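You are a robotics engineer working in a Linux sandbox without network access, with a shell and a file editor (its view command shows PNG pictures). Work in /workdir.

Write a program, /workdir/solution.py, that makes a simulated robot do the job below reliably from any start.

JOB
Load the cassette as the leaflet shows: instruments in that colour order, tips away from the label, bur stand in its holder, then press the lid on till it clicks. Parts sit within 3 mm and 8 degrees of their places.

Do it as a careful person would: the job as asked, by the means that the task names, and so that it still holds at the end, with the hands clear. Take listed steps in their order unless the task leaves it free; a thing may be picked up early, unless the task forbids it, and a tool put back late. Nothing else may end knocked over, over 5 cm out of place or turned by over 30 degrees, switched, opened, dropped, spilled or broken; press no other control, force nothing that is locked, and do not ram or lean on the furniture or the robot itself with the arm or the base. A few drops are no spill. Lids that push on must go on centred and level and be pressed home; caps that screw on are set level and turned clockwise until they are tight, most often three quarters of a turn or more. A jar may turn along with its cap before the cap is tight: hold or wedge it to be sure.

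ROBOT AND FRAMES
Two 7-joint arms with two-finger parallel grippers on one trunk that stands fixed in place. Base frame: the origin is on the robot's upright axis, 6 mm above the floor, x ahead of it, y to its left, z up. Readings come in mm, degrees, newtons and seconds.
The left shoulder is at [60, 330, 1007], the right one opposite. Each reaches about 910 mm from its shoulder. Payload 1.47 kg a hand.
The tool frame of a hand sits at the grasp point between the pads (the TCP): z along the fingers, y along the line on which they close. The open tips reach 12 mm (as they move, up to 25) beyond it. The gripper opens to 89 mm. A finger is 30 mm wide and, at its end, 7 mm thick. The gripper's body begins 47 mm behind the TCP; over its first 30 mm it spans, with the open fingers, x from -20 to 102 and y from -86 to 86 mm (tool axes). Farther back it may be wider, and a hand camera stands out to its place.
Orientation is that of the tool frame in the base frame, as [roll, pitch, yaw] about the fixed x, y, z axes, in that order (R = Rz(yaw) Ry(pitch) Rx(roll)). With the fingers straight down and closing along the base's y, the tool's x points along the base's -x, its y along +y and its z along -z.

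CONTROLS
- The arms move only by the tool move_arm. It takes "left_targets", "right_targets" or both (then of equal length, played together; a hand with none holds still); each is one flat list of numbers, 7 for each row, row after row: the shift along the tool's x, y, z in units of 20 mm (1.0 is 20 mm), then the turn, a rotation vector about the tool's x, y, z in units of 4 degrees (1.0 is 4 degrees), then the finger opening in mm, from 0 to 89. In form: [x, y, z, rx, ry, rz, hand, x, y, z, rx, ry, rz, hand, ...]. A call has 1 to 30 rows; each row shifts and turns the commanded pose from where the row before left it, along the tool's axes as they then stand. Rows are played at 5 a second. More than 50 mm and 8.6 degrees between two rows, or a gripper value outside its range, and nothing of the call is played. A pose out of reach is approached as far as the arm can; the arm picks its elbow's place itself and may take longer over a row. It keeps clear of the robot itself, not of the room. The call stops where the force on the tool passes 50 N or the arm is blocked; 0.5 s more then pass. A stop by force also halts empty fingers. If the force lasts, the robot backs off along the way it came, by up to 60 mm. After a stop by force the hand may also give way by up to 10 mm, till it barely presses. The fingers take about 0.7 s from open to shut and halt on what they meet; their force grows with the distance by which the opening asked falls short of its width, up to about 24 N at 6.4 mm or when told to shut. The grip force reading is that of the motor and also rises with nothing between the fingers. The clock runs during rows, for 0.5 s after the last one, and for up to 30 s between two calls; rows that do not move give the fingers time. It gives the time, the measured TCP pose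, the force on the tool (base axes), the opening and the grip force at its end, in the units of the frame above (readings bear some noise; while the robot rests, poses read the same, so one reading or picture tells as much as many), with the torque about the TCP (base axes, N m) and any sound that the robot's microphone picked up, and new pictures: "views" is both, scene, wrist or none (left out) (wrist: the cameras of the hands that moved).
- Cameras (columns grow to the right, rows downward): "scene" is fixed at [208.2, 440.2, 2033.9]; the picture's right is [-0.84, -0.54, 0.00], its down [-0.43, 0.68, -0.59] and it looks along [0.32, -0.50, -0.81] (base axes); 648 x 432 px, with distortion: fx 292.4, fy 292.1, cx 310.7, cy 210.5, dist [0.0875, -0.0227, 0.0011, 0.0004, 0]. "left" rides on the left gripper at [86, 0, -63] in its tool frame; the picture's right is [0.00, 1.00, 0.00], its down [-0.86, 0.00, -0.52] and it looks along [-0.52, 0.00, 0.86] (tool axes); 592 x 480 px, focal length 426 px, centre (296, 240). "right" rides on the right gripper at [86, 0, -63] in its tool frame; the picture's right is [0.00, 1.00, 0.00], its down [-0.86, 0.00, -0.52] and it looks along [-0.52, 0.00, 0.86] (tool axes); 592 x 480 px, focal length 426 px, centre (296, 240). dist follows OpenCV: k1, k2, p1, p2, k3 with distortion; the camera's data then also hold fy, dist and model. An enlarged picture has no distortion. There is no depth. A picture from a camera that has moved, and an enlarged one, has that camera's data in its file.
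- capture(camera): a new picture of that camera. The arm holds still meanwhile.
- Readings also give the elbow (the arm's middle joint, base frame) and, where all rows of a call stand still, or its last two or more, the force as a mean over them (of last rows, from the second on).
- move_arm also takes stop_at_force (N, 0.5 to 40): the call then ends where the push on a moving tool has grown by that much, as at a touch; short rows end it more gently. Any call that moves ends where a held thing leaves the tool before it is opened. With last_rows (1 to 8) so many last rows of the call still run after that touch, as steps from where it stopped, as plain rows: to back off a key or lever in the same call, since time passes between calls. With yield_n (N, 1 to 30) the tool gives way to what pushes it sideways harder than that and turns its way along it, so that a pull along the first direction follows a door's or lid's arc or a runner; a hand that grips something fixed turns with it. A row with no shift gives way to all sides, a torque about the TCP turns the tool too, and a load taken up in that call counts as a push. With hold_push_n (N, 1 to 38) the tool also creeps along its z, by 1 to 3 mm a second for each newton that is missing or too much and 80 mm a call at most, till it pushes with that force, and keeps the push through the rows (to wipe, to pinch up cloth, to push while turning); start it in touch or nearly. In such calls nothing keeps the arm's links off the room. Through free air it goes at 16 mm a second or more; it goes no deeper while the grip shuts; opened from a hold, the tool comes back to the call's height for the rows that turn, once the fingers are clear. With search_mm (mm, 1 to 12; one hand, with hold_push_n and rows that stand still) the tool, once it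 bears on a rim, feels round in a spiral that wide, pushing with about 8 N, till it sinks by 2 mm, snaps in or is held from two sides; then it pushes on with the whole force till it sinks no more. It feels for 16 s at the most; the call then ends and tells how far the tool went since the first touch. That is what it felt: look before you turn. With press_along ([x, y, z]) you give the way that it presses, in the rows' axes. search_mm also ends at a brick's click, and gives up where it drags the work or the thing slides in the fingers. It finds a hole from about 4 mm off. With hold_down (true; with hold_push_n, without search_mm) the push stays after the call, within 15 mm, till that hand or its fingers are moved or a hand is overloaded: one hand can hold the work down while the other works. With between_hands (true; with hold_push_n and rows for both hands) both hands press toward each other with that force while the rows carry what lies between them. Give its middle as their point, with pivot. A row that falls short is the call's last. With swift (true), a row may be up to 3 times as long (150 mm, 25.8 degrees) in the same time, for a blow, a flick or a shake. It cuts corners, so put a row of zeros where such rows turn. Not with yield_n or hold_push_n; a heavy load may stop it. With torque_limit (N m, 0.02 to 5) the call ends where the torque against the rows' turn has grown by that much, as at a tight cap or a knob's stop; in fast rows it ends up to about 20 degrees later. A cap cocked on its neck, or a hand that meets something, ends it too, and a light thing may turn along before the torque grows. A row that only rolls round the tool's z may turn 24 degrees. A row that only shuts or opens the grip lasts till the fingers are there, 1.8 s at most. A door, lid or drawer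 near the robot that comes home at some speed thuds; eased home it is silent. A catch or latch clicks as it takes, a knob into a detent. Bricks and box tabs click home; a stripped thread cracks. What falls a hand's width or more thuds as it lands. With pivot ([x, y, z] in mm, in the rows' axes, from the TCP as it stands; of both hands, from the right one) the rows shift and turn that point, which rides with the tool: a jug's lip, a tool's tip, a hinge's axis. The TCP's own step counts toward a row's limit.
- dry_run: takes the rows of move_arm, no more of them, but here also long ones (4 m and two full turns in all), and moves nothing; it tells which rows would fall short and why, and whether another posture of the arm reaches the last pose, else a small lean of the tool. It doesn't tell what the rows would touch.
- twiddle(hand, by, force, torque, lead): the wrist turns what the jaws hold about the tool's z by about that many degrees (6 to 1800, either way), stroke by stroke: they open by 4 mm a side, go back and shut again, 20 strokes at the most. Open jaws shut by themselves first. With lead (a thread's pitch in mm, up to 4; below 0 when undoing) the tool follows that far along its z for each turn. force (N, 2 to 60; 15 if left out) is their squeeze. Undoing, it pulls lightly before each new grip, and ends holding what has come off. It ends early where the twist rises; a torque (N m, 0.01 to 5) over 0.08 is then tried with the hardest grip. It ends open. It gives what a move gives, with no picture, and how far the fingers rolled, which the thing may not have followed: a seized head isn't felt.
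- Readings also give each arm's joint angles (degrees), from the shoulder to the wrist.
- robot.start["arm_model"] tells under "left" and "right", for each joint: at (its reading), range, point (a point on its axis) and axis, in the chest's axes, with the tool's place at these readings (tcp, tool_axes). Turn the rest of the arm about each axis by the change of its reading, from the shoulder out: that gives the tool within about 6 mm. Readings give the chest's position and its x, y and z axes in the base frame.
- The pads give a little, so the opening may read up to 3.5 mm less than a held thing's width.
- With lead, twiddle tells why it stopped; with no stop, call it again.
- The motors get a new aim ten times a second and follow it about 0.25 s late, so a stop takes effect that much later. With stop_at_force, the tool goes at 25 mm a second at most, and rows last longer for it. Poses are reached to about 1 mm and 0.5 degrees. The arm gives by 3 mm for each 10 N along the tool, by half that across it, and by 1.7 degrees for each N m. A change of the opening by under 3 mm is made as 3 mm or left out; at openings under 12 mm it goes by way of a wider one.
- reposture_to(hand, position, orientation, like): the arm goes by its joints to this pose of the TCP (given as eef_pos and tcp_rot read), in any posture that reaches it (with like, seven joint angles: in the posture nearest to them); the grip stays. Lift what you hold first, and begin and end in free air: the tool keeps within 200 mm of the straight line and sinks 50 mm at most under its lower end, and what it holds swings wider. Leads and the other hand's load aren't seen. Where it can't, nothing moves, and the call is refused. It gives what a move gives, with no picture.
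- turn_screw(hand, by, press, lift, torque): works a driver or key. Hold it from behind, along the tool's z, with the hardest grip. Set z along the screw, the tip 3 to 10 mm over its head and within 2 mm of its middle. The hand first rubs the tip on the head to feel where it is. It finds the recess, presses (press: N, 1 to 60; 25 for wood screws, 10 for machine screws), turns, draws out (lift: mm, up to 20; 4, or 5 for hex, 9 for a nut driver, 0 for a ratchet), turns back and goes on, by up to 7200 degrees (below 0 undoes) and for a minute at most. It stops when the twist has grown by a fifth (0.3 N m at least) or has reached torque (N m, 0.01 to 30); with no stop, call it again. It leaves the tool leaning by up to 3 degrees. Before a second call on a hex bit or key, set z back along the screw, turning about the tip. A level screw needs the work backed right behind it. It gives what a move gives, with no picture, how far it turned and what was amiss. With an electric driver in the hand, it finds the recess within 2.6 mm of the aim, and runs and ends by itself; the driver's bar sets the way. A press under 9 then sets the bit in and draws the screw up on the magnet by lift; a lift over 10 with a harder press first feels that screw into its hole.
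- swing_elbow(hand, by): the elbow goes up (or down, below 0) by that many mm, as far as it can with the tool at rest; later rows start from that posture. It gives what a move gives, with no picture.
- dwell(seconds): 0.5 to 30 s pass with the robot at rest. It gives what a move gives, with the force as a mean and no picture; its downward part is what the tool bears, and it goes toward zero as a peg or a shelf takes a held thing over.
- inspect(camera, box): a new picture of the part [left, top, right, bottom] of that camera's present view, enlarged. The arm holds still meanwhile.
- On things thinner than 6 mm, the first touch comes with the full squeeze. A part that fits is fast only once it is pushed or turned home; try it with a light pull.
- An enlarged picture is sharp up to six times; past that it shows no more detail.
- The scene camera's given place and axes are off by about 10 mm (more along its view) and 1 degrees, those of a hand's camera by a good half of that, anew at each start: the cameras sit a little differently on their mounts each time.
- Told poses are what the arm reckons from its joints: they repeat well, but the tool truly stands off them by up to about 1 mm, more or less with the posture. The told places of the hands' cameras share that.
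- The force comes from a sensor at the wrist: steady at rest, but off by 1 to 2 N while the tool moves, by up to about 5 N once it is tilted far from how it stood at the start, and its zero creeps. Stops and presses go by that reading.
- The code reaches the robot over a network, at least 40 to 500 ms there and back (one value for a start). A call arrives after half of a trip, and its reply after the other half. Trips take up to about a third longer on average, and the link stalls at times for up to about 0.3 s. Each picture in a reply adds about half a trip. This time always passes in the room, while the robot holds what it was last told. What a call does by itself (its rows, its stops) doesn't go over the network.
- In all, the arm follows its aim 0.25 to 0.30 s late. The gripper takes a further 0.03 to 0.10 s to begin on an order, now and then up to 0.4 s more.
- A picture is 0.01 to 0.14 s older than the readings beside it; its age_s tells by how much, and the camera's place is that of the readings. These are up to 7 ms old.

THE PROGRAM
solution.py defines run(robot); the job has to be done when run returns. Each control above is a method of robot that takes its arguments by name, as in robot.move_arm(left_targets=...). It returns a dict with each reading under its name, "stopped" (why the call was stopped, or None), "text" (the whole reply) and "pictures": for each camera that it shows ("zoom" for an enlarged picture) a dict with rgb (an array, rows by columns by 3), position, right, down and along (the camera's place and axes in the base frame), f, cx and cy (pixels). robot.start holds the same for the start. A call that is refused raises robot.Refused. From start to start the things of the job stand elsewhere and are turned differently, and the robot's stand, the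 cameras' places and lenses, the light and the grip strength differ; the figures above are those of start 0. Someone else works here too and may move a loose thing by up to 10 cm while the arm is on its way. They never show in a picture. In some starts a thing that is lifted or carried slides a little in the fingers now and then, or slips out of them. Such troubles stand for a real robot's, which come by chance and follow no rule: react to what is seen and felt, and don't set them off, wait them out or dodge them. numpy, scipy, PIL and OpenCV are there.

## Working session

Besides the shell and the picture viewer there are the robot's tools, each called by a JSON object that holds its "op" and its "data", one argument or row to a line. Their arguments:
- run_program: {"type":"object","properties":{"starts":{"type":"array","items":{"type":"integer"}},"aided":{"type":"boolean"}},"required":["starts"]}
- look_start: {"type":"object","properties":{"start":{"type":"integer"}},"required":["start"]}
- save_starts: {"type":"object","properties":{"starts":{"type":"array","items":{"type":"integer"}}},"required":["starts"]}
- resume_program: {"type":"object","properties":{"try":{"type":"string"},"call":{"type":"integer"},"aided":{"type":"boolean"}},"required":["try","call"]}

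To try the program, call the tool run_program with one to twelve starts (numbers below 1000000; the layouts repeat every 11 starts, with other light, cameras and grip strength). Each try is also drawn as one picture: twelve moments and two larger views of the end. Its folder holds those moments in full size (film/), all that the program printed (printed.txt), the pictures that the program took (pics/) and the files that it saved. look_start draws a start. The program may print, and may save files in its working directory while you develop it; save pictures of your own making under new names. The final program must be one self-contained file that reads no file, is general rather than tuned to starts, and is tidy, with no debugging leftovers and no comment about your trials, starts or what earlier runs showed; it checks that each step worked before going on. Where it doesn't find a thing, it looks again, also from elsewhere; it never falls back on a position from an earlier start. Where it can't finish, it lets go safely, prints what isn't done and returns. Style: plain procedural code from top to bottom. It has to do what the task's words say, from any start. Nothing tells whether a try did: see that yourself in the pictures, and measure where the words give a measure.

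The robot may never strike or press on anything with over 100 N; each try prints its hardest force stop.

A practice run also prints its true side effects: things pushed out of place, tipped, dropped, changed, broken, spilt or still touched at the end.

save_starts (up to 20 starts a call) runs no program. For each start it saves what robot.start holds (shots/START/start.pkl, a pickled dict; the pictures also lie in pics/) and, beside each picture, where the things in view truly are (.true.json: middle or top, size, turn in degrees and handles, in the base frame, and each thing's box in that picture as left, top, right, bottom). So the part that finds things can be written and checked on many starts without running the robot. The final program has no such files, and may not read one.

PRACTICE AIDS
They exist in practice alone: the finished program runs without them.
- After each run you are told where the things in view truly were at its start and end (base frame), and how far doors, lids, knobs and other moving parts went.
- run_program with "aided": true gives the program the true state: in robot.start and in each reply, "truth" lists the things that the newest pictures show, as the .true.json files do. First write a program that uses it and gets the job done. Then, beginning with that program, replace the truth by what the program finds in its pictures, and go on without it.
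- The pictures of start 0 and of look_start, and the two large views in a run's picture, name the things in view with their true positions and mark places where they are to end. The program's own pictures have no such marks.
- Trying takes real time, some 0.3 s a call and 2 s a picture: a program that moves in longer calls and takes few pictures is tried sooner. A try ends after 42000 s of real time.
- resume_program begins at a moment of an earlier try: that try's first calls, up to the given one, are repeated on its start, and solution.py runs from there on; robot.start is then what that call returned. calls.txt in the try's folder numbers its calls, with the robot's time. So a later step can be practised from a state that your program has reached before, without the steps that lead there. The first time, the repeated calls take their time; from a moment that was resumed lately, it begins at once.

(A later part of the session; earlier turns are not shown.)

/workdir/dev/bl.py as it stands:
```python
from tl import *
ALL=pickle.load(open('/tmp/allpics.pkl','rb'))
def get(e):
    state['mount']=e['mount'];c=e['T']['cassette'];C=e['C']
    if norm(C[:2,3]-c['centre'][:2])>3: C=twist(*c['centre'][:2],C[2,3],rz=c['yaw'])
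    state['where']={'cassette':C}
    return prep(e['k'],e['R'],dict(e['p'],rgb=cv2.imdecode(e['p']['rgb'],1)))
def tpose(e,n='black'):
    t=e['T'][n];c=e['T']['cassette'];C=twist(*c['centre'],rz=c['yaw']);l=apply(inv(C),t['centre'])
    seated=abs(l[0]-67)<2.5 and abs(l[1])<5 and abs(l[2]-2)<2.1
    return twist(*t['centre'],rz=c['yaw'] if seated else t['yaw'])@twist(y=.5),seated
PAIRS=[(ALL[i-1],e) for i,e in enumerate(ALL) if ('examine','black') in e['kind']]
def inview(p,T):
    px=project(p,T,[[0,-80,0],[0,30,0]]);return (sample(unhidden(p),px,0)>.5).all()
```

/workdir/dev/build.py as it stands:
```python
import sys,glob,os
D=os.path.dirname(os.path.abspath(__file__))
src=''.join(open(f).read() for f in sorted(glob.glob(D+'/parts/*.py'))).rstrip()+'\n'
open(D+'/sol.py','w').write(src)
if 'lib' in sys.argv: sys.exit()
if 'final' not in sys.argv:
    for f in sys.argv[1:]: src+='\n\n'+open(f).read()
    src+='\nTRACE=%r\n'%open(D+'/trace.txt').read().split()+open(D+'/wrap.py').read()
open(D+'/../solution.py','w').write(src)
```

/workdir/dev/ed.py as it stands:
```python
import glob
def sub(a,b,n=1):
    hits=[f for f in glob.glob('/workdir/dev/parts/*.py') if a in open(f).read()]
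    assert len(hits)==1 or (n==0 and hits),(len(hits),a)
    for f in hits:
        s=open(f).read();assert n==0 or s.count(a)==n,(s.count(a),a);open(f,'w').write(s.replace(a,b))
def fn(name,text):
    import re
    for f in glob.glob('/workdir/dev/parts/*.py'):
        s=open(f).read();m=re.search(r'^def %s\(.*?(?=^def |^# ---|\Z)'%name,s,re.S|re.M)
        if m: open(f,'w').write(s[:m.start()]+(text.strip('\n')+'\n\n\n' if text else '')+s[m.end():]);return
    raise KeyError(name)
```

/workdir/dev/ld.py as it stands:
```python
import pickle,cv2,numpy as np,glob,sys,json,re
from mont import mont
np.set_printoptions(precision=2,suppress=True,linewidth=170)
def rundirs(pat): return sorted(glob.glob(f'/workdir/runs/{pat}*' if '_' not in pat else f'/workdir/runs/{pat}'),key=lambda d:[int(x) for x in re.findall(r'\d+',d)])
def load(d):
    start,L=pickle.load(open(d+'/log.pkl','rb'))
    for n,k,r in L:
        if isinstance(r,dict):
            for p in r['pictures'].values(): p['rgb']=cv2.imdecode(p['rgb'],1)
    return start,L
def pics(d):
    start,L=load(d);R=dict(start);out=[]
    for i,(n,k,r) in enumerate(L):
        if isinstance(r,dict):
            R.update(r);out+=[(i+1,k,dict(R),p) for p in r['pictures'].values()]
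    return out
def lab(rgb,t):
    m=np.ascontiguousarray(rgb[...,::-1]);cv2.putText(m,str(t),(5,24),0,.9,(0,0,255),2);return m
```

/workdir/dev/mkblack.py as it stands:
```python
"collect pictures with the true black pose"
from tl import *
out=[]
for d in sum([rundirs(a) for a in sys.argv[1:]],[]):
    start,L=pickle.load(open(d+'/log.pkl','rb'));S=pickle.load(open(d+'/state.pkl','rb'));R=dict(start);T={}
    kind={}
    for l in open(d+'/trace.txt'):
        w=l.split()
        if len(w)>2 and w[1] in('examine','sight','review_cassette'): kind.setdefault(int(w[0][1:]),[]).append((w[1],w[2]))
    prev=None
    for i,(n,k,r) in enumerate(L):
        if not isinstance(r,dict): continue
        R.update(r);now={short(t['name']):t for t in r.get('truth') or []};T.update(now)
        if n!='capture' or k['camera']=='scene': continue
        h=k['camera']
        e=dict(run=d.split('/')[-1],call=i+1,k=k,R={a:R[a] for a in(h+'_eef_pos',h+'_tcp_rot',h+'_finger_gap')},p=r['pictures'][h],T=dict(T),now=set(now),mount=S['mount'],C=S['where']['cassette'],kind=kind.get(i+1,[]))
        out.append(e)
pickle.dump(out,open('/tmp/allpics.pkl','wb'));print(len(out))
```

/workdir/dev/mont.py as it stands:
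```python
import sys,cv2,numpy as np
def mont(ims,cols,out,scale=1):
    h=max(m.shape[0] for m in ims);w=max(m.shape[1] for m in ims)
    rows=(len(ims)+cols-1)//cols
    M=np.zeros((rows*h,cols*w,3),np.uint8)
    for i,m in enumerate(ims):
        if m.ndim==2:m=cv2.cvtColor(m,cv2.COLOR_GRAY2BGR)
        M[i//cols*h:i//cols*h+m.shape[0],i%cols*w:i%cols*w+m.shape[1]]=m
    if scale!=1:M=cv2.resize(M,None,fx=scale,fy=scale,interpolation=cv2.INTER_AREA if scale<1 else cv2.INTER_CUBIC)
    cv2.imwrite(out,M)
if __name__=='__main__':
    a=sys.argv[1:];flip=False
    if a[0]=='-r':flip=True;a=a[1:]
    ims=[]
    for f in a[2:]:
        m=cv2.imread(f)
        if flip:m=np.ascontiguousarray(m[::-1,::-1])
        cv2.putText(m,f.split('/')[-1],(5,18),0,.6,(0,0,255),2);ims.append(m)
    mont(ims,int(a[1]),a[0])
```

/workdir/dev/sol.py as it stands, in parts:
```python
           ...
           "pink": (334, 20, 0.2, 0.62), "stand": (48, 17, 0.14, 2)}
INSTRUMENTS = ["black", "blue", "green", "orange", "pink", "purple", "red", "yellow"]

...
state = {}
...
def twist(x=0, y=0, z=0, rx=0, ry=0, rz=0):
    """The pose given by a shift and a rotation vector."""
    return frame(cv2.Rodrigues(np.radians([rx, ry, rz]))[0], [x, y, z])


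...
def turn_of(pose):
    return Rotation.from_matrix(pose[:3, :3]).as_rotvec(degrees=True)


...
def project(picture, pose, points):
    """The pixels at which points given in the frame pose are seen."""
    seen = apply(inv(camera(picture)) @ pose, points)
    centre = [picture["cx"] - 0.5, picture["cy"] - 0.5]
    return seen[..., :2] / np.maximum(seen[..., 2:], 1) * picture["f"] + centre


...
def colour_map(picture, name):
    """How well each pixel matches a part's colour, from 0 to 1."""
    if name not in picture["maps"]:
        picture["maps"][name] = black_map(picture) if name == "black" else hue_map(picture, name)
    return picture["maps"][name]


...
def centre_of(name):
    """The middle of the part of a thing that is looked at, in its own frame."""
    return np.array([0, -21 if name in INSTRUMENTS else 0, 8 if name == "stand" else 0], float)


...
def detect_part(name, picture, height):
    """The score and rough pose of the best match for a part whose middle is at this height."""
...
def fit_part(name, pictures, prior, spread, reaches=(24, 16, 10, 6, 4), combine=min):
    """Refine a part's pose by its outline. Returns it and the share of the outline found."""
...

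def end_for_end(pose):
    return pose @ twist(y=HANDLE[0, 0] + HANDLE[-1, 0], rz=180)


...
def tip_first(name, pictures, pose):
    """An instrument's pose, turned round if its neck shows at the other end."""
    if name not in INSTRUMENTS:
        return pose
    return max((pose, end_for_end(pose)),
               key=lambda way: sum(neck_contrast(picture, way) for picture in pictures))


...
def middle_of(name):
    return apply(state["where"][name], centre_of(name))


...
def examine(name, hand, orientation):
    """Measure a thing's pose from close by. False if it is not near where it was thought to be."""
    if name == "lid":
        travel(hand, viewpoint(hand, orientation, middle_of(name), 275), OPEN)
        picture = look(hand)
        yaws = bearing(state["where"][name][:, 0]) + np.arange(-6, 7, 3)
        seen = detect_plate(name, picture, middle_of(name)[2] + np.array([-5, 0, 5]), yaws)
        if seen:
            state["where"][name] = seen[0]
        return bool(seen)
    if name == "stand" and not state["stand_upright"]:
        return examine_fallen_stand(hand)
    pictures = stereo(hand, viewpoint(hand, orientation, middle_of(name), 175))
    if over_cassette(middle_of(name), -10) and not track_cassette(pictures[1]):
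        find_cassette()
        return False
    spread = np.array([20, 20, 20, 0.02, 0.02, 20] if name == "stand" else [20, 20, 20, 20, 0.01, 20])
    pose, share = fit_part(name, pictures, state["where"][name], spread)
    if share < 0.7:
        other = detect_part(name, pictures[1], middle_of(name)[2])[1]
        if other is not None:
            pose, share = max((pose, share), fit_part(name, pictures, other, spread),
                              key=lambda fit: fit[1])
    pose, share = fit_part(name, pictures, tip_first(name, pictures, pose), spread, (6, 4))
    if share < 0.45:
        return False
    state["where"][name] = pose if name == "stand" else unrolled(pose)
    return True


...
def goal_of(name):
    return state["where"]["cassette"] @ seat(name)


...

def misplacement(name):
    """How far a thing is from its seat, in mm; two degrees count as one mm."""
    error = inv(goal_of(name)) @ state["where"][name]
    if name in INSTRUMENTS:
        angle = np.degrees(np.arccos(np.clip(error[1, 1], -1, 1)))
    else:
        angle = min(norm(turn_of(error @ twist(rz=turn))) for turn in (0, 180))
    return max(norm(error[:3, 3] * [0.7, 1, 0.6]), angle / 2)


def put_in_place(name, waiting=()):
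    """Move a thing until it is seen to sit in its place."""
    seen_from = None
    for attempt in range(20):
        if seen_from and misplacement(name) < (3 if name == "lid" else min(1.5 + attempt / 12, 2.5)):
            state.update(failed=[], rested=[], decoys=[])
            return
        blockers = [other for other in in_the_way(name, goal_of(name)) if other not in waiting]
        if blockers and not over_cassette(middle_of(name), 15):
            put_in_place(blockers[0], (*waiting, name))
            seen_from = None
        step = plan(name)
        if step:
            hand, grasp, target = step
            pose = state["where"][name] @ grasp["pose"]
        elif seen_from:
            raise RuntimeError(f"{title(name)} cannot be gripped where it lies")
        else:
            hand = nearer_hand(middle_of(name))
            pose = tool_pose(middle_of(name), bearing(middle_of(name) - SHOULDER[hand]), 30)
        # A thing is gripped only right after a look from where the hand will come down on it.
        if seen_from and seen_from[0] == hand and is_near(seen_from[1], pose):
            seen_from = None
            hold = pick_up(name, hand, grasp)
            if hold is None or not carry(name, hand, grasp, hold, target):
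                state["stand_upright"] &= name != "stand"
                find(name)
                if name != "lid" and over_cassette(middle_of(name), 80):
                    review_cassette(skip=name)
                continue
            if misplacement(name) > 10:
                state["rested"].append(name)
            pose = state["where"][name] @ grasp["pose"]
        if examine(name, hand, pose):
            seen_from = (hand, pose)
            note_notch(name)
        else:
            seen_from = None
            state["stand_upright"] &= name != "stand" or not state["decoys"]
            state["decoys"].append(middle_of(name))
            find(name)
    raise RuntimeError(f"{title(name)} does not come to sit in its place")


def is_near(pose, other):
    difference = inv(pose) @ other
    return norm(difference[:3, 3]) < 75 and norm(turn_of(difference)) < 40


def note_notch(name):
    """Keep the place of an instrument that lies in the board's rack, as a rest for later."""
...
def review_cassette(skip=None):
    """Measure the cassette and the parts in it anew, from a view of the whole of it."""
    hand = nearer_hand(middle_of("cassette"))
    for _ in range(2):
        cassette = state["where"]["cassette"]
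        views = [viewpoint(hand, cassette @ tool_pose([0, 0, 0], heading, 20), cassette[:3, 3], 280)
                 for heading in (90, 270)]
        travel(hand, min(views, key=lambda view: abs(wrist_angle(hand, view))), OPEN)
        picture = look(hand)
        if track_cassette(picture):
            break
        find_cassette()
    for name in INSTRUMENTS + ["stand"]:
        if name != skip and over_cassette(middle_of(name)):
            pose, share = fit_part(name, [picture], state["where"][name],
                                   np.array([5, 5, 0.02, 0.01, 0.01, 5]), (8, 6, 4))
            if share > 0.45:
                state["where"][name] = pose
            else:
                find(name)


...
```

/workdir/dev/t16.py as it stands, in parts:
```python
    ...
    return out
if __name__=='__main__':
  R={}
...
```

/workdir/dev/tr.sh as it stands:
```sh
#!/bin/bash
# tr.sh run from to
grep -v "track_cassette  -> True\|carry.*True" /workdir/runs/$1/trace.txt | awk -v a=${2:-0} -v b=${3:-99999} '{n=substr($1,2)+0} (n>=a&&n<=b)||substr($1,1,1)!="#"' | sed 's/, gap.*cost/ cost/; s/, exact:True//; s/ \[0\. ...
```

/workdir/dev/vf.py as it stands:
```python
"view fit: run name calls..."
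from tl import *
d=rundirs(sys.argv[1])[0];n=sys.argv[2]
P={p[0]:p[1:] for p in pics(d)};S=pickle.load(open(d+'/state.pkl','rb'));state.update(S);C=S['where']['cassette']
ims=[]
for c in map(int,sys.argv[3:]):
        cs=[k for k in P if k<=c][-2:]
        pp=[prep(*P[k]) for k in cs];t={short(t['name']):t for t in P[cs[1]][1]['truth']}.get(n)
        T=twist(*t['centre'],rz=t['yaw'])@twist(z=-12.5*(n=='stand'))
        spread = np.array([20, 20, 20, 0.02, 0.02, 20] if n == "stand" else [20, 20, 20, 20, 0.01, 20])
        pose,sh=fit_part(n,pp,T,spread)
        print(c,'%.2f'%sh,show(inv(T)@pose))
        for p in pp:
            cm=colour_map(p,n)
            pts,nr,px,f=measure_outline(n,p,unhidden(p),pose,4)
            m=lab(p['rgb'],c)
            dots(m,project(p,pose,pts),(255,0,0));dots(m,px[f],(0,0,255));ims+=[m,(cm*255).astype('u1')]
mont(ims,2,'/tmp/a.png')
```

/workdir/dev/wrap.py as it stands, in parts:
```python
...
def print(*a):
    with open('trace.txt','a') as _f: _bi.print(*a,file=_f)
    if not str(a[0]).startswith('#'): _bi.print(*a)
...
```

View /tmp/a.png

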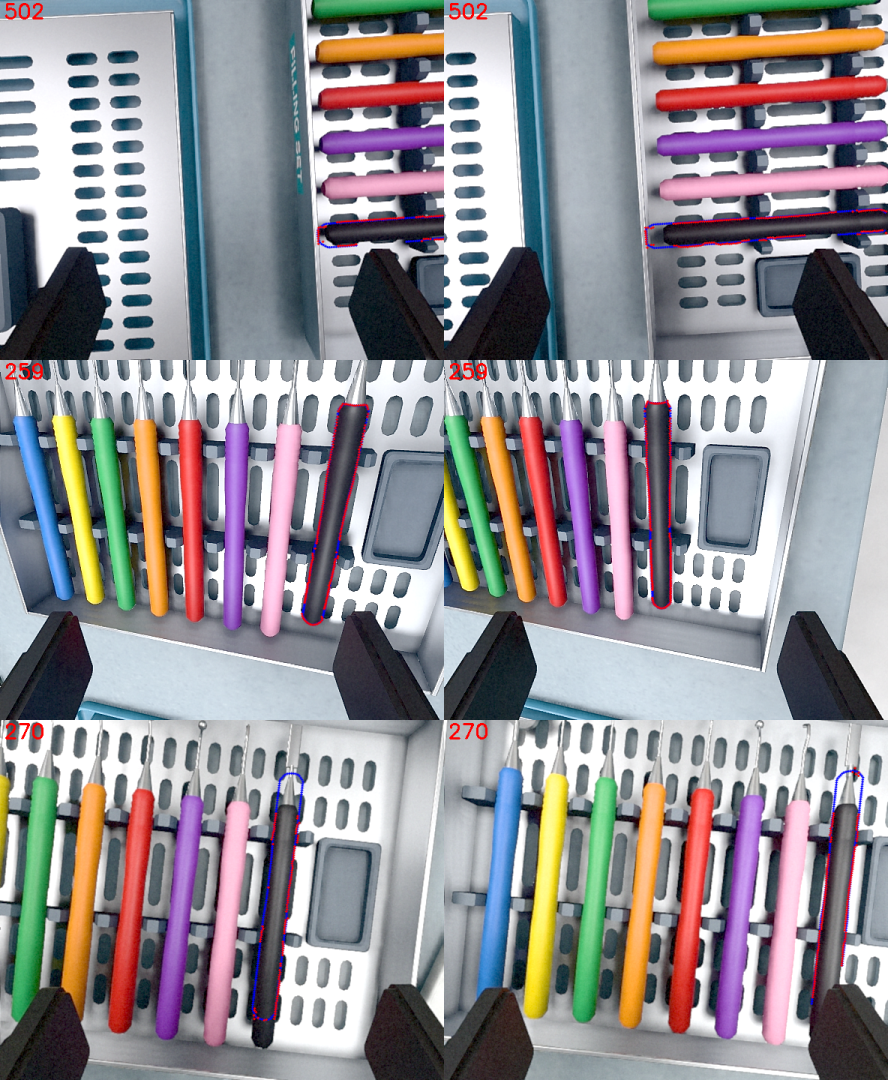

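```bash
cd /workdir/dev; python3 - <<'EOF'
from ed import *
sub('''    pose, share = fit_part(name, pictures, state["where"][name], spread)
    if share < 0.7:
        other = detect_part(name, pictures[1], middle_of(name)[2])[1]
        if other is not None:
            pose, share = max((pose, share), fit_part(name, pictures, other, spread),
                              key=lambda fit: fit[1])
    pose, share = fit_part(name, pictures, tip_first(name, pictures, pose), spread, (6, 4))
    if share < 0.45:
        return False
''','''    guesses = [state["where"][name], detect_part(name, pictures[1], middle_of(name)[2])[1]]
    pose, _ = max((fit_part(name, pictures, guess @ twist(y=along), spread)
                   for guess in guesses if guess is not None for along in (0, -18, 18)),
                  key=lambda fit: fit[1])
    pose, share = fit_part(name, pictures, tip_first(name, pictures, pose), spread, (6, 4))
    if share < LEAST_SHARE.get(name, 0.45):
        return False
''')
sub('''INSTRUMENTS = [''','''LEAST_SHARE = {"black": 0.36}  # of an outline that must be found, where less than usual will do
INSTRUMENTS = [''')
sub('''            if share > 0.45:
                state["where"][name] = pose''','''            if share > LEAST_SHARE.get(name, 0.45):
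                state["where"][name] = pose''')
fn('misplacement','''
def misplacement(name):
    """How far a thing is from its seat, in mm; two degrees count as one mm.

    Its height counts for less, since that is seen least well and the seat decides it.
    """
    error = inv(goal_of(name)) @ state["where"][name]
    if name in INSTRUMENTS:
        angle, weights = np.degrees(np.arccos(np.clip(error[1, 1], -1, 1))), [0.7, 1, 0.35]
    else:
        angle = min(norm(turn_of(error @ twist(rz=turn))) for turn in (0, 180))
        weights = [0.7, 1, 0.6]
    return max(norm(error[:3, 3] * weights), angle / 2)
''')
sub('''    seen_from = None
    for attempt in range(20):
        if seen_from and''','''    looks = []
    for attempt in range(20):
        if looks and''')
sub('''            put_in_place(blockers[0], (*waiting, name))
            seen_from = None''','''            put_in_place(blockers[0], (*waiting, name))
            looks = []''')
sub("        elif seen_from:\n","        elif looks:\n")
sub('''        # A thing is gripped only right after a look from where the hand will come down on it.
        if seen_from and seen_from[0] == hand and is_near(seen_from[1], pose):
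            seen_from = None
''','''        # A thing is gripped right after a look, if possible from where the hand will come down.
        if len(looks) > 2 or looks and looks[-1][0] == hand and is_near(looks[-1][1], pose):
            looks = []
''')
sub('''            seen_from = (hand, pose)
            note_notch(name)
        else:
            seen_from = None''','''            looks.append((hand, pose))
            note_notch(name)
        else:
            looks = []''')
sub('LEAST_SHARE = {"black": 0.36}  # of an outline that must be found, where less than usual will do\n','')
sub('''    if share < LEAST_SHARE.get(name, 0.45):''','''    if not is_convincing(name, share):''')
sub('''            if share > LEAST_SHARE.get(name, 0.45):''','''            if is_convincing(name, share):''')
sub('''def end_for_end(''','''def is_convincing(name, share):
    """Whether enough of an outline was found; some of the black one is always lost in shadow."""
    return share > (0.36 if name == "black" else 0.45)


def end_for_end(''')
EOF
grep -n seen_from parts/*; python3 build.py
```

```text
(no output)
```

{"op": "run_program", "data": {
  "starts": [1,2,7,17,22,26],
  "aided": true
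}}

```text
start 1: the program ran to its end; ended at 749 s after 333 calls; force stops 0; side effects: none; picture: runs/017_start1/film.png
truly, at the start (base frame, mm): open instrument cassette middle [704.0, 165.0, 750.0], turned 176.0 degrees; blue mouth mirror middle [726.0, -119.0, 752.0], turned 179.0 degrees; yellow dental probe middle [633.0, -117.0, 752.0], turned -1.0 degrees; green gum probe middle [788.0, -120.0, 752.0], turned 179.0 degrees; orange spoon excavator middle [571.0, -115.0, 753.0], turned 179.0 degrees; red filling plugger middle [664.0, -119.0, 753.0], turned -1.0 degrees; purple ball burnisher middle [757.0, -121.0, 753.0], turned -1.0 degrees; pink hand scaler middle [602.0, -116.0, 753.0], turned 179.0 degrees; black cement spatula middle [695.0, -118.0, 753.0], turned 179.0 degrees; gold bur stand middle [826.0, -54.0, 749.0], turned -171.0 degrees; cassette lid middle [649.0, 430.0, 752.0], turned -5.0 degrees
truly, at the end (base frame, mm): open instrument cassette middle [704.0, 165.0, 750.0], turned 176.0 degrees; blue mouth mirror middle [813.0, 158.0, 751.0], turned 176.0 degrees; yellow dental probe middle [787.0, 160.0, 751.0], turned 176.0 degrees; green gum probe middle [763.0, 162.0, 751.0], turned 176.0 degrees; orange spoon excavator middle [738.0, 163.0, 752.0], turned 176.0 degrees; red filling plugger middle [712.0, 166.0, 752.0], turned 176.0 degrees; purple ball burnisher middle [688.0, 167.0, 752.0], turned 176.0 degrees; pink hand scaler middle [663.0, 168.0, 752.0], turned 176.0 degrees; black cement spatula middle [638.0, 170.0, 752.0], turned 176.0 degrees; gold bur stand middle [601.0, 173.0, 752.0], turned 176.0 degrees; cassette lid middle [704.0, 165.0, 772.0], turned -4.0 degrees; blue lid board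 middle [649.0, 430.0, 738.0], turned -95.0 degrees; teal t-shirt middle [721.0, 834.0, 735.0], its own corners (two of the hem, then the upper outer ends) [[493.0, 613.0, 735.0], [436.0, 973.0, 736.0], [804.0, 1125.0, 736.0], [889.0, 583.0, 736.0]], the middle of its top edge [942.0, 869.0, 734.0], 100% lying open
The cassette is loaded and its lid has clicked home.
END t 748.5 calls 333 cpu 37

start 2: the program ran to its end; ended at 570 s after 302 calls; force stops 0; side effects: none; picture: runs/017_start2/film.png
truly, at the start (base frame, mm): open instrument cassette middle [689.0, 23.0, 763.0], turned -95.0 degrees; blue mouth mirror middle [729.0, -255.0, 765.0], turned -180.0 degrees; yellow dental probe middle [636.0, -255.0, 765.0], turned 0.0 degrees; green gum probe middle [791.0, -255.0, 765.0], turned -180.0 degrees; orange spoon excavator middle [574.0, -254.0, 766.0], turned -180.0 degrees; red filling plugger middle [667.0, -257.0, 766.0], turned 0.0 degrees; purple ball burnisher middle [760.0, -257.0, 766.0], turned 0.0 degrees; pink hand scaler middle [605.0, -255.0, 766.0], turned -180.0 degrees; black cement spatula middle [698.0, -255.0, 766.0], turned -180.0 degrees; gold bur stand middle [835.0, -255.0, 762.0], turned 0.0 degrees; cassette lid middle [691.0, 328.0, 765.0], turned 16.0 degrees; blue lid board middle [691.0, 328.0, 751.0], turned -74.0 degrees; white instrument board middle [707.0, -255.0, 756.0], turned -90.0 degrees
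truly, at the end (base frame, mm): open instrument cassette middle [689.0, 23.0, 763.0], turned -95.0 degrees; blue mouth mirror middle [699.0, 131.0, 764.0], turned -95.0 degrees; yellow dental probe middle [697.0, 106.0, 764.0], turned -95.0 degrees; green gum probe middle [696.0, 81.0, 765.0], turned -95.0 degrees; orange spoon excavator middle [691.0, 56.0, 765.0], turned -95.0 degrees; red filling plugger middle [688.0, 32.0, 765.0], turned -96.0 degrees; purple ball burnisher middle [686.0, 7.0, 765.0], turned -96.0 degrees; pink hand scaler middle [685.0, -18.0, 765.0], turned -95.0 degrees; black cement spatula middle [683.0, -44.0, 765.0], turned 85.0 degrees; gold bur stand middle [680.0, -80.0, 765.0], turned 85.0 degrees; cassette lid middle [689.0, 23.0, 785.0], turned -95.0 degrees; teal t-shirt middle [785.0, 742.0, 748.0], its own corners (two of the hem, then the upper outer ends) [[543.0, 536.0, 748.0], [509.0, 900.0, 749.0], [886.0, 1027.0, 749.0], [937.0, 481.0, 749.0]], the middle of its top edge [1008.0, 763.0, 748.0], 100% lying open; blue lid board middle [691.0, 328.0, 751.0], turned -74.0 degrees; white instrument board middle [707.0, -255.0, 756.0], turned -90.0 degrees
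The cassette is loaded and its lid has clicked home.
END t 569.8 calls 302 cpu 32

start 7: the program ran to its end; ended at 435 s after 246 calls; force stops 0; side effects: none; picture: runs/017_start7/film.png
truly, at the start (base frame, mm): open instrument cassette middle [729.0, -64.0, 765.0], turned -78.0 degrees; blue mouth mirror middle [719.0, -351.0, 767.0], turned 175.0 degrees; yellow dental probe middle [627.0, -342.0, 767.0], turned -5.0 degrees; green gum probe middle [781.0, -356.0, 767.0], turned 175.0 degrees; orange spoon excavator middle [565.0, -336.0, 768.0], turned 175.0 degrees; red filling plugger middle [658.0, -347.0, 768.0], turned -5.0 degrees; purple ball burnisher middle [750.0, -355.0, 768.0], turned -5.0 degrees; pink hand scaler middle [596.0, -339.0, 768.0], turned 175.0 degrees; black cement spatula middle [689.0, -348.0, 768.0], turned 175.0 degrees; gold bur stand middle [912.0, -380.0, 761.0], turned -148.0 degrees; cassette lid middle [750.0, 234.0, 767.0], turned -4.0 degrees; white instrument board middle [698.0, -348.0, 759.0], turned -95.0 degrees
truly, at the end (base frame, mm): open instrument cassette middle [729.0, -64.0, 765.0], turned -78.0 degrees; blue mouth mirror middle [708.0, 42.0, 766.0], turned -78.0 degrees; yellow dental probe middle [712.0, 18.0, 766.0], turned -78.0 degrees; green gum probe middle [718.0, -7.0, 766.0], turned -78.0 degrees; orange spoon excavator middle [722.0, -31.0, 767.0], turned -78.0 degrees; red filling plugger middle [725.0, -57.0, 767.0], turned -78.0 degrees; purple ball burnisher middle [731.0, -81.0, 767.0], turned -78.0 degrees; pink hand scaler middle [737.0, -105.0, 767.0], turned -78.0 degrees; black cement spatula middle [742.0, -130.0, 767.0], turned -78.0 degrees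; gold bur stand middle [912.0, -380.0, 761.0], turned -148.0 degrees; cassette lid middle [750.0, 234.0, 767.0], turned -4.0 degrees; white instrument board middle [698.0, -348.0, 759.0], turned -95.0 degrees; teal t-shirt middle [884.0, 635.0, 750.0], its own corners (two of the hem, then the upper outer ends) [[621.0, 457.0, 750.0], [627.0, 822.0, 751.0], [1016.0, 907.0, 751.0], [1006.0, 358.0, 751.0]], the middle of its top edge [1108.0, 631.0, 750.0], 100% lying open
Stopped: the bur stand cannot be gripped where it lies. Not done: loading the bur stand, closing the lid.
END t 435.3 calls 246 cpu 31

start 17: the program ran to its end; ended at 677 s after 299 calls; force stops 0; side effects: none; picture: runs/017_start17/film.png
truly, at the start (base frame, mm): open instrument cassette middle [682.0, 16.0, 756.0], turned 172.0 degrees; blue mouth mirror middle [730.0, -242.0, 759.0], turned 176.0 degrees; yellow dental probe middle [637.0, -235.0, 759.0], turned -4.0 degrees; green gum probe middle [792.0, -246.0, 759.0], turned 176.0 degrees; orange spoon excavator middle [575.0, -230.0, 759.0], turned 176.0 degrees; red filling plugger middle [668.0, -239.0, 759.0], turned -4.0 degrees; purple ball burnisher middle [761.0, -245.0, 759.0], turned -4.0 degrees; pink hand scaler middle [606.0, -233.0, 759.0], turned 176.0 degrees; black cement spatula middle [699.0, -239.0, 759.0], turned 176.0 degrees; gold bur stand middle [919.0, -246.0, 752.0], turned 75.0 degrees; cassette lid middle [707.0, 343.0, 758.0], turned -6.0 degrees; blue lid board middle [707.0, 343.0, 744.0], turned -96.0 degrees; white instrument board middle [708.0, -240.0, 750.0], turned -94.0 degrees
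truly, at the end (base frame, mm): open instrument cassette middle [682.0, 16.0, 756.0], turned 172.0 degrees; blue mouth mirror middle [789.0, 1.0, 758.0], turned 172.0 degrees; yellow dental probe middle [764.0, 4.0, 758.0], turned 172.0 degrees; green gum probe middle [740.0, 9.0, 758.0], turned 172.0 degrees; orange spoon excavator middle [715.0, 13.0, 758.0], turned 172.0 degrees; red filling plugger middle [690.0, 17.0, 759.0], turned 172.0 degrees; purple ball burnisher middle [665.0, 20.0, 758.0], turned 172.0 degrees; pink hand scaler middle [640.0, 23.0, 758.0], turned 172.0 degrees; black cement spatula middle [616.0, 27.0, 758.0], turned 172.0 degrees; gold bur stand middle [579.0, 30.0, 759.0], turned 172.0 degrees; cassette lid middle [682.0, 16.0, 778.0], turned -8.0 degrees; blue lid board middle [707.0, 343.0, 744.0], turned -96.0 degrees; teal t-shirt middle [839.0, 732.0, 742.0], its own corners (two of the hem, then the upper outer ends) [[586.0, 540.0, 741.0], [573.0, 905.0, 742.0], [956.0, 1011.0, 742.0], [976.0, 463.0, 742.0]], the middle of its top edge [1063.0, 741.0, 741.0], 100% lying open; white instrument board middle [708.0, -240.0, 750.0], turned -94.0 degrees
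The cassette is loaded and its lid has clicked home.
END t 676.2 calls 299 cpu 34

start 22: the program ran to its end; ended at 864 s after 389 calls; force stops 0; side effects: none; picture: runs/017_start22/film.png
truly, at the start (base frame, mm): open instrument cassette middle [686.0, 114.0, 766.0], turned 8.0 degrees; blue mouth mirror middle [707.0, -199.0, 768.0], turned -178.0 degrees; yellow dental probe middle [614.0, -203.0, 768.0], turned 2.0 degrees; green gum probe middle [769.0, -197.0, 768.0], turned -178.0 degrees; orange spoon excavator middle [552.0, -205.0, 769.0], turned -178.0 degrees; red filling plugger middle [645.0, -204.0, 769.0], turned 2.0 degrees; purple ball burnisher middle [738.0, -200.0, 769.0], turned 2.0 degrees; pink hand scaler middle [583.0, -205.0, 769.0], turned -178.0 degrees; black cement spatula middle [676.0, -201.0, 769.0], turned -178.0 degrees; gold bur stand middle [909.0, -173.0, 761.0], turned 30.0 degrees; cassette lid middle [661.0, 386.0, 768.0], turned 4.0 degrees; white instrument board middle [685.0, -200.0, 759.0], turned -88.0 degrees; blue lid board middle [661.0, 386.0, 754.0], turned -86.0 degrees
truly, at the end (base frame, mm): open instrument cassette middle [686.0, 114.0, 766.0], turned 8.0 degrees; blue mouth mirror middle [579.0, 99.0, 767.0], turned 8.0 degrees; yellow dental probe middle [603.0, 102.0, 767.0], turned 8.0 degrees; green gum probe middle [629.0, 106.0, 767.0], turned 8.0 degrees; orange spoon excavator middle [653.0, 107.0, 768.0], turned 8.0 degrees; red filling plugger middle [678.0, 112.0, 768.0], turned 8.0 degrees; purple ball burnisher middle [703.0, 115.0, 768.0], turned 8.0 degrees; pink hand scaler middle [727.0, 120.0, 768.0], turned 9.0 degrees; black cement spatula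 middle [753.0, 123.0, 768.0], turned 8.0 degrees; gold bur stand middle [909.0, -173.0, 761.0], turned 29.0 degrees; cassette lid middle [661.0, 386.0, 768.0], turned 4.0 degrees; blue lid board middle [661.0, 386.0, 754.0], turned -86.0 degrees; teal t-shirt middle [778.0, 804.0, 751.0], its own corners (two of the hem, then the upper outer ends) [[533.0, 602.0, 751.0], [504.0, 965.0, 752.0], [883.0, 1088.0, 752.0], [926.0, 540.0, 752.0]], the middle of its top edge [1001.0, 822.0, 750.0], 100% lying open
Stopped: the bur stand cannot be gripped where it lies. Not done: loading the bur stand, closing the lid.
END t 863.2 calls 389 cpu 79

start 26: the program ran to its end; ended at 522 s after 268 calls; force stops 0; side effects: none; picture: runs/017_start26/film.png
truly, at the start (base frame, mm): open instrument cassette middle [696.0, -103.0, 753.0], turned -95.0 degrees; blue mouth mirror middle [716.0, -396.0, 755.0], turned 173.0 degrees; yellow dental probe middle [624.0, -385.0, 755.0], turned -7.0 degrees; green gum probe middle [777.0, -404.0, 755.0], turned 173.0 degrees; orange spoon excavator middle [562.0, -376.0, 756.0], turned 173.0 degrees; red filling plugger middle [654.0, -390.0, 756.0], turned -7.0 degrees; purple ball burnisher middle [747.0, -402.0, 756.0], turned -7.0 degrees; pink hand scaler middle [593.0, -381.0, 756.0], turned 173.0 degrees; black cement spatula middle [685.0, -392.0, 756.0], turned 173.0 degrees; gold bur stand middle [831.0, -350.0, 752.0], turned -173.0 degrees; cassette lid middle [742.0, 190.0, 755.0], turned 6.0 degrees; blue lid board middle [742.0, 190.0, 741.0], turned -84.0 degrees; white instrument board middle [694.0, -394.0, 746.0], turned -97.0 degrees
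truly, at the end (base frame, mm): open instrument cassette middle [697.0, -103.0, 753.0], turned -95.0 degrees; blue mouth mirror middle [706.0, 5.0, 754.0], turned -96.0 degrees; yellow dental probe middle [704.0, -20.0, 754.0], turned -96.0 degrees; green gum probe middle [702.0, -45.0, 754.0], turned -96.0 degrees; orange spoon excavator middle [699.0, -70.0, 755.0], turned -96.0 degrees; red filling plugger middle [695.0, -95.0, 755.0], turned -95.0 degrees; purple ball burnisher middle [692.0, -120.0, 755.0], turned -95.0 degrees; pink hand scaler middle [693.0, -145.0, 755.0], turned -96.0 degrees; black cement spatula middle [690.0, -169.0, 755.0], turned -95.0 degrees; gold bur stand middle [688.0, -206.0, 755.0], turned 85.0 degrees; cassette lid middle [697.0, -103.0, 775.0], turned 85.0 degrees; white instrument board middle [694.0, -394.0, 746.0], turned -97.0 degrees; teal t-shirt middle [892.0, 570.0, 738.0], its own corners (two of the hem, then the upper outer ends) [[623.0, 400.0, 738.0], [641.0, 765.0, 739.0], [1032.0, 838.0, 739.0], [1005.0, 289.0, 739.0]], the middle of its top edge [1115.0, 559.0, 738.0], 100% lying open
The cassette is loaded and its lid has clicked home.
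END t 522.1 calls 268 cpu 32
```

```bash
cd /workdir/dev; python3 ev.py 017_start2; ./tr.sh 017_start7 | grep stand; ./tr.sh 017_start22 | grep stand | cut -c1-140 | head -30; ./tr.sh 017_start2 | grep "review\|carry"
```

```text
017_start2 blu(-0.5,-0.8,-1;1,0) yel(-0.4,0.2,-1;1,0) gre(-0.4,1.7,0;1,0) ora(-0.0,0.2,0;1,0) red(-0.9,0.1,0;-0,0) pur(-0.8,0.6,0;-0,0) pin(-0.8,0.6,0;1,0) bla(0.3,1.2,0;-179,0)!! sta(-0.6,1.3,-0;1,0) lid(0.0,0.0,0;1,0) #93DROP #227DROP #298snap | END t 569.8 calls 302 cpu 32
#45 sight stand -> (0.59, <913.5 -378.8 748.0 -0.0 0.2 35.3>) 
#47 sight stand -> (0.81, <912.1 -380.2 749.0 -0.0 0.0 32.8>) 
#232 mis stand -> 205.21 
#232 plan stand -> (right, {pose:<-9.5 0.0 27.4 -126.0 0.0 180.0>, width:50 cost:3.79}, <724.9 -283.9 752.4 0.0 0.0 85.2>) 
#236 examine stand right -> False <912.1 -380.2 749.0 -0.0 0.0 32.8>
#238 sight stand -> (0.49, <912.1 -379.9 749.1 -0.0 0.0 32.7>) 
#240 sight stand -> (0.54, <910.8 -380.0 750.1 -0.0 -0.0 32.5>) 
#240 plan stand -> (right, {pose:<-7.7 0.0 28.0 -130.0 0.0 180.0>, width:50 cost:3.49}, <663.0 -277.5 752.7 0.0 0.0 85.2>) 
#244 examine stand right -> True <934.5 -388.5 711.9 -0.0 -0.0 32.7>
#244 mis stand -> 225.62 
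#244 plan stand -> None 
Stopped: the bur stand cannot be gripped where it lies. Not done: loading the bur stand, closing the lid.
#45 sight stand -> (0.90, <908.4 -173.1 751.4 -0.0 0.0 29.4>) 
#320 mis stand -> 319.91 
#320 plan stand -> (right, {pose:<-5.8 0.0 33.5 -134.0 0.0 180.0>, width:50 cost:11.92}, <788.6 128.5 756.1 0.0 0.0 8.0>) 
#325 examine stand right -> False <908.4 -173.1 751.4 -0.0 0.0 29.4>
#327 sight stand -> (0.45, <909.2 -172.6 749.7 -0.0 0.0 29.6>) 
#329 sight stand -> (0.34, <910.3 -173.0 748.0 -0.0 -0.2 29.6>) 
#331 sight stand -> (0.55, <908.1 -173.0 751.3 -0.0 -0.0 29.7>) 
#331 plan stand -> (right, {pose:<-5.8 0.0 33.5 -134.0 0.0 180.0>, width:50 cost:11.92}, <788.6 128.5 756.1 0.0 0.0 8.0>) 
#335 examine stand right -> False <908.1 -173.0 751.3 -0.0 -0.0 29.7>
#337 sight stand -> (0.27, <909.0 -172.4 749.5 -0.0 0.0 29.6>) 
#339 sight stand -> (0.21, <910.1 -172.9 748.0 -0.0 -0.2 29.6>) 
#341 sight stand -> (0.33, <908.3 -173.2 751.3 -0.0 -0.0 29.6>) 
#343 sight stand -> (0.24, <908.7 -171.7 750.2 -0.0 0.2 32.0>) 
#345 sight stand -> (0.11, <610.9 52.9 749.1 0.1 -0.2 -160.1>) 
#348 sight stand -> (0.13, <593.1 118.1 751.9 -0.0 0.0 39.6>) 
#348 plan stand -> (right, {pose:<-5.8 0.0 33.5 -134.0 0.0 180.0>, width:50 cost:11.92}, <788.6 128.5 756.1 0.0 0.0 8.0>) 
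#357  examine_fallen_stand right -> True  [2.4s]
#357 examine stand right -> True <908.8 -172.8 749.3 0.0 0.0 29.1> [2.4s]
#357 mis stand -> 319.78 
#357 plan stand -> (right, {pose:<-5.8 0.0 33.5 -134.0 0.0 180.0>, width:50 cost:11.92}, <788.6 128.5 756.1 0.0 0.0 8.0>) 
#362 pick_up stand right -> <-5.9 0.0 33.4 -133.8 0.0 180.0> 
#382 mis stand -> 320.08 
#387 examine stand right -> True <916.0 -164.0 715.6 -0.0 -0.0 29.4>
#387 mis stand -> 314.26 
#387 plan stand -> None 
Stopped: the bur stand cannot be gripped where it lies. Not done: loading the bur stand, closing the lid.
#94 carry green right -> False 
#99 review_cassette  -> None 
#228 carry black right -> False 
#233 review_cassette  -> None 
#256 review_cassette  -> None 
#279 review_cassette  -> None 
```

```bash
cd /workdir/dev; python3 vf.py 017_start7 stand 244; cp /tmp/a.png /tmp/b.png; python3 vf.py 017_start22 stand 325; python3 - <<'EOF'
from ld import *
a=cv2.imread('/tmp/a.png');b=cv2.imread('/tmp/b.png')
P={p[0]:p[3] for p in pics(rundirs('017_start2')[0])}
c=np.vstack([lab(P[279]['rgb'],279),np.zeros((480,592,3),'u1')])
m=np.hstack([b,a,c]);cv2.imwrite('/tmp/a.png',cv2.resize(m,None,fx=.62,fy=.62,interpolation=cv2.INTER_AREA))
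s,L=pickle.load(open('/workdir/runs/017_start22/log.pkl','rb'))
for i in range(358,383):
    n,k,r=L[i]
    if n=='move_arm': print(i+1,len(k.get('right_targets',[]))//7,r.get('right_eef_pos'),r.get('right_tcp_rot'),r.get('right_joint angles'),r.get('stopped'),r['right_finger_gap'])
print(L[363][2]['text'][:600])
EOF
```

```text
244 0.15 [-3.54  1.42 -5.87  0.19  0.09  1.56]
325 0.10 [ 2.74 -1.29 -5.07 -0.24 -0.09  0.25]
359 8 [894.5, -180.5, 792.9] [179.9, -45.8, 29.3] [-0.2, 74.7, 19.8, 49.0, 9.5, 16.5, -39.4] None 57.7
360 6 [903.6, -175.6, 782.8] [-180.0, -46.2, 29.3] [1.8, 80.9, 19.4, 38.8, 8.9, 19.9, -38.8] None 57.7
361 4 [903.6, -175.5, 782.7] [179.9, -46.2, 29.3] [1.8, 80.9, 19.4, 38.9, 8.9, 19.8, -38.8] None 49.7
362 9 [903.5, -176.0, 827.6] [179.9, -46.1, 29.3] [1.0, 73.8, 18.5, 44.6, 9.0, 20.9, -37.0] None 49.7
363 22 [783.7, 128.3, 828.8] [-179.8, -46.1, 7.9] [48.2, 78.4, -35.5, 40.6, 10.6, 26.1, 36.1] None 49.7
365 7 [594.4, 101.4, 937.7] [-179.8, -46.1, 7.8] [92.2, 40.9, -56.8, 106.8, 9.8, 11.8, 37.2] None 49.7
367 15 [783.4, 127.9, 829.1] [-179.8, -46.1, 7.9] [48.7, 78.5, -36.6, 40.9, 12.4, 26.1, 35.3] None 49.7
369 7 [594.0, 101.2, 938.7] [179.8, -46.4, 8.1] [92.9, 41.2, -57.5, 107.0, 9.9, 11.8, 37.3] None 49.7
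371 15 [782.9, 128.3, 827.9] [179.8, -46.4, 8.1] [49.0, 78.7, -37.2, 41.2, 12.5, 25.7, 35.6] None 49.7
373 7 [594.6, 101.4, 938.3] [179.9, -46.2, 7.9] [92.0, 40.6, -56.6, 106.8, 7.8, 11.9, 39.0] None 49.7
375 3 [594.9, 101.4, 958.8] [179.9, -46.2, 7.9] [93.7, 39.5, -58.9, 105.9, 9.2, 14.4, 36.9] None 49.7
376 29 [904.1, -175.2, 827.1] [-179.6, -46.0, 28.9] [-1.3, 75.3, 24.3, 43.6, -0.8, 21.4, -32.1] None 49.7
377 22 [903.6, -176.0, 782.9] [-179.8, -46.1, 29.0] [-0.4, 81.8, 25.1, 38.9, -0.8, 19.8, -34.3] stopped in row 22 (right hand): the force on the tool changed by as much as was asked; the commanded pose now lies on the row's line, as far along as the tool got 49.7
378 4 [903.3, -175.0, 782.8] [-179.8, -46.1, 29.0] [-0.4, 81.5, 25.0, 39.4, -0.8, 19.5, -34.1] None 56.7
379 6 [891.7, -182.5, 834.6] [-179.8, -46.1, 29.0] [-4.3, 69.2, 25.0, 54.8, -0.4, 16.9, -32.6] None 56.7
380 16 [558.9, -580.0, 979.0] [-179.9, -0.2, -30.0] [-21.8, 16.5, -5.6, 94.1, 1.8, 69.3, 2.2] None 56.7
381 0 [559.1, -579.9, 979.0] [-180.0, -0.1, -29.9] [-21.7, 16.6, -5.7, 94.0, 1.7, 69.4, 2.2] None 56.7
383 0 [559.4, -579.5, 979.0] [-180.0, -0.1, -29.9] [-21.7, 16.6, -5.6, 93.9, 1.7, 69.4, 2.2] None 56.7
taken
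```

View /tmp/a.png

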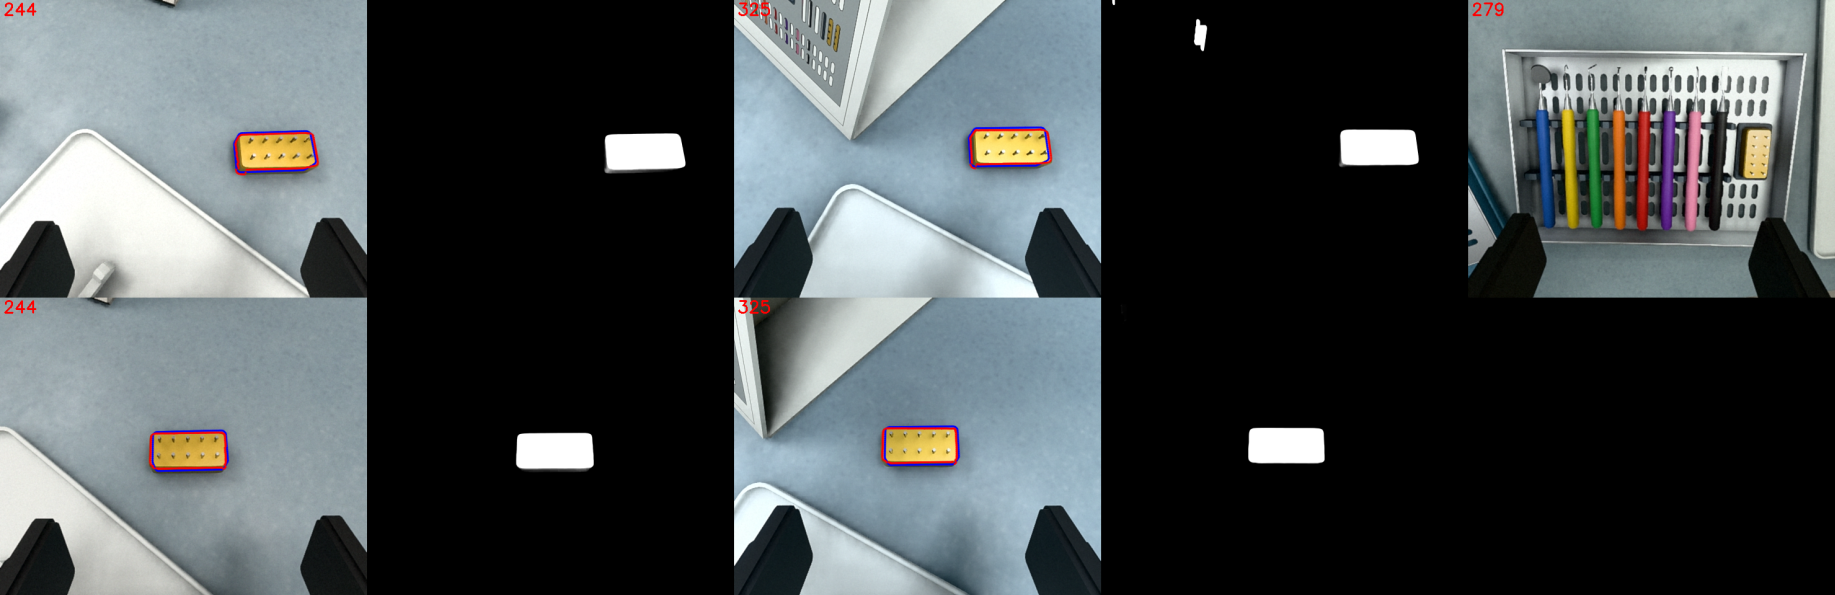

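```bash
cd /workdir/dev; python3 mkblack.py 011 013 015 016 017; cat > st.py <<'EOF'
from bl import *
DS=[];seen=set()
for i,b in enumerate(ALL):
    if ('examine','stand') not in b['kind'] or 'stand' not in b['now']: continue
    t=b['T']['stand']
    if t['tilt']>2: continue
    pp=[get(ALL[i-1]),get(b)]
    if abs(norm(pp[0]['tool'][:3,3]-pp[1]['tool'][:3,3])-58)>12 or norm(pp[0]['tool'][:3,:3]-pp[1]['tool'][:3,:3])>.05: continue
    key=(b['run'],tuple(t['centre']))
    if key in seen: continue
    seen.add(key)
    DS.append((b['run'][1:3]+b['run'][9:],b['call'],pp,twist(*t['centre'],rz=t['yaw'])@twist(z=-12.5),dict(state['where']),b['mount']))
if __name__=='__main__':
    ims=[]
    for run,c,pp,T,W,M in DS:
        state['where']=W;state['mount']=M;p=pp[0]
        u,v=project(p,T,centre_of('stand'));
        cut=lambda im:cv2.getRectSubPix(im,(160,150),(float(u),float(v)))
        m=cut(np.clip((p['rgb']/255.)**.7*255,0,255).astype('u1'));k=cut((colour_map(p,'stand')*255).astype('u1'))
        ims.append(np.hstack([lab(m,run),np.dstack([k]*3)]))
    mont(ims,5,'/tmp/a.png')
EOF
python3 st.py
```

```text
2182
```

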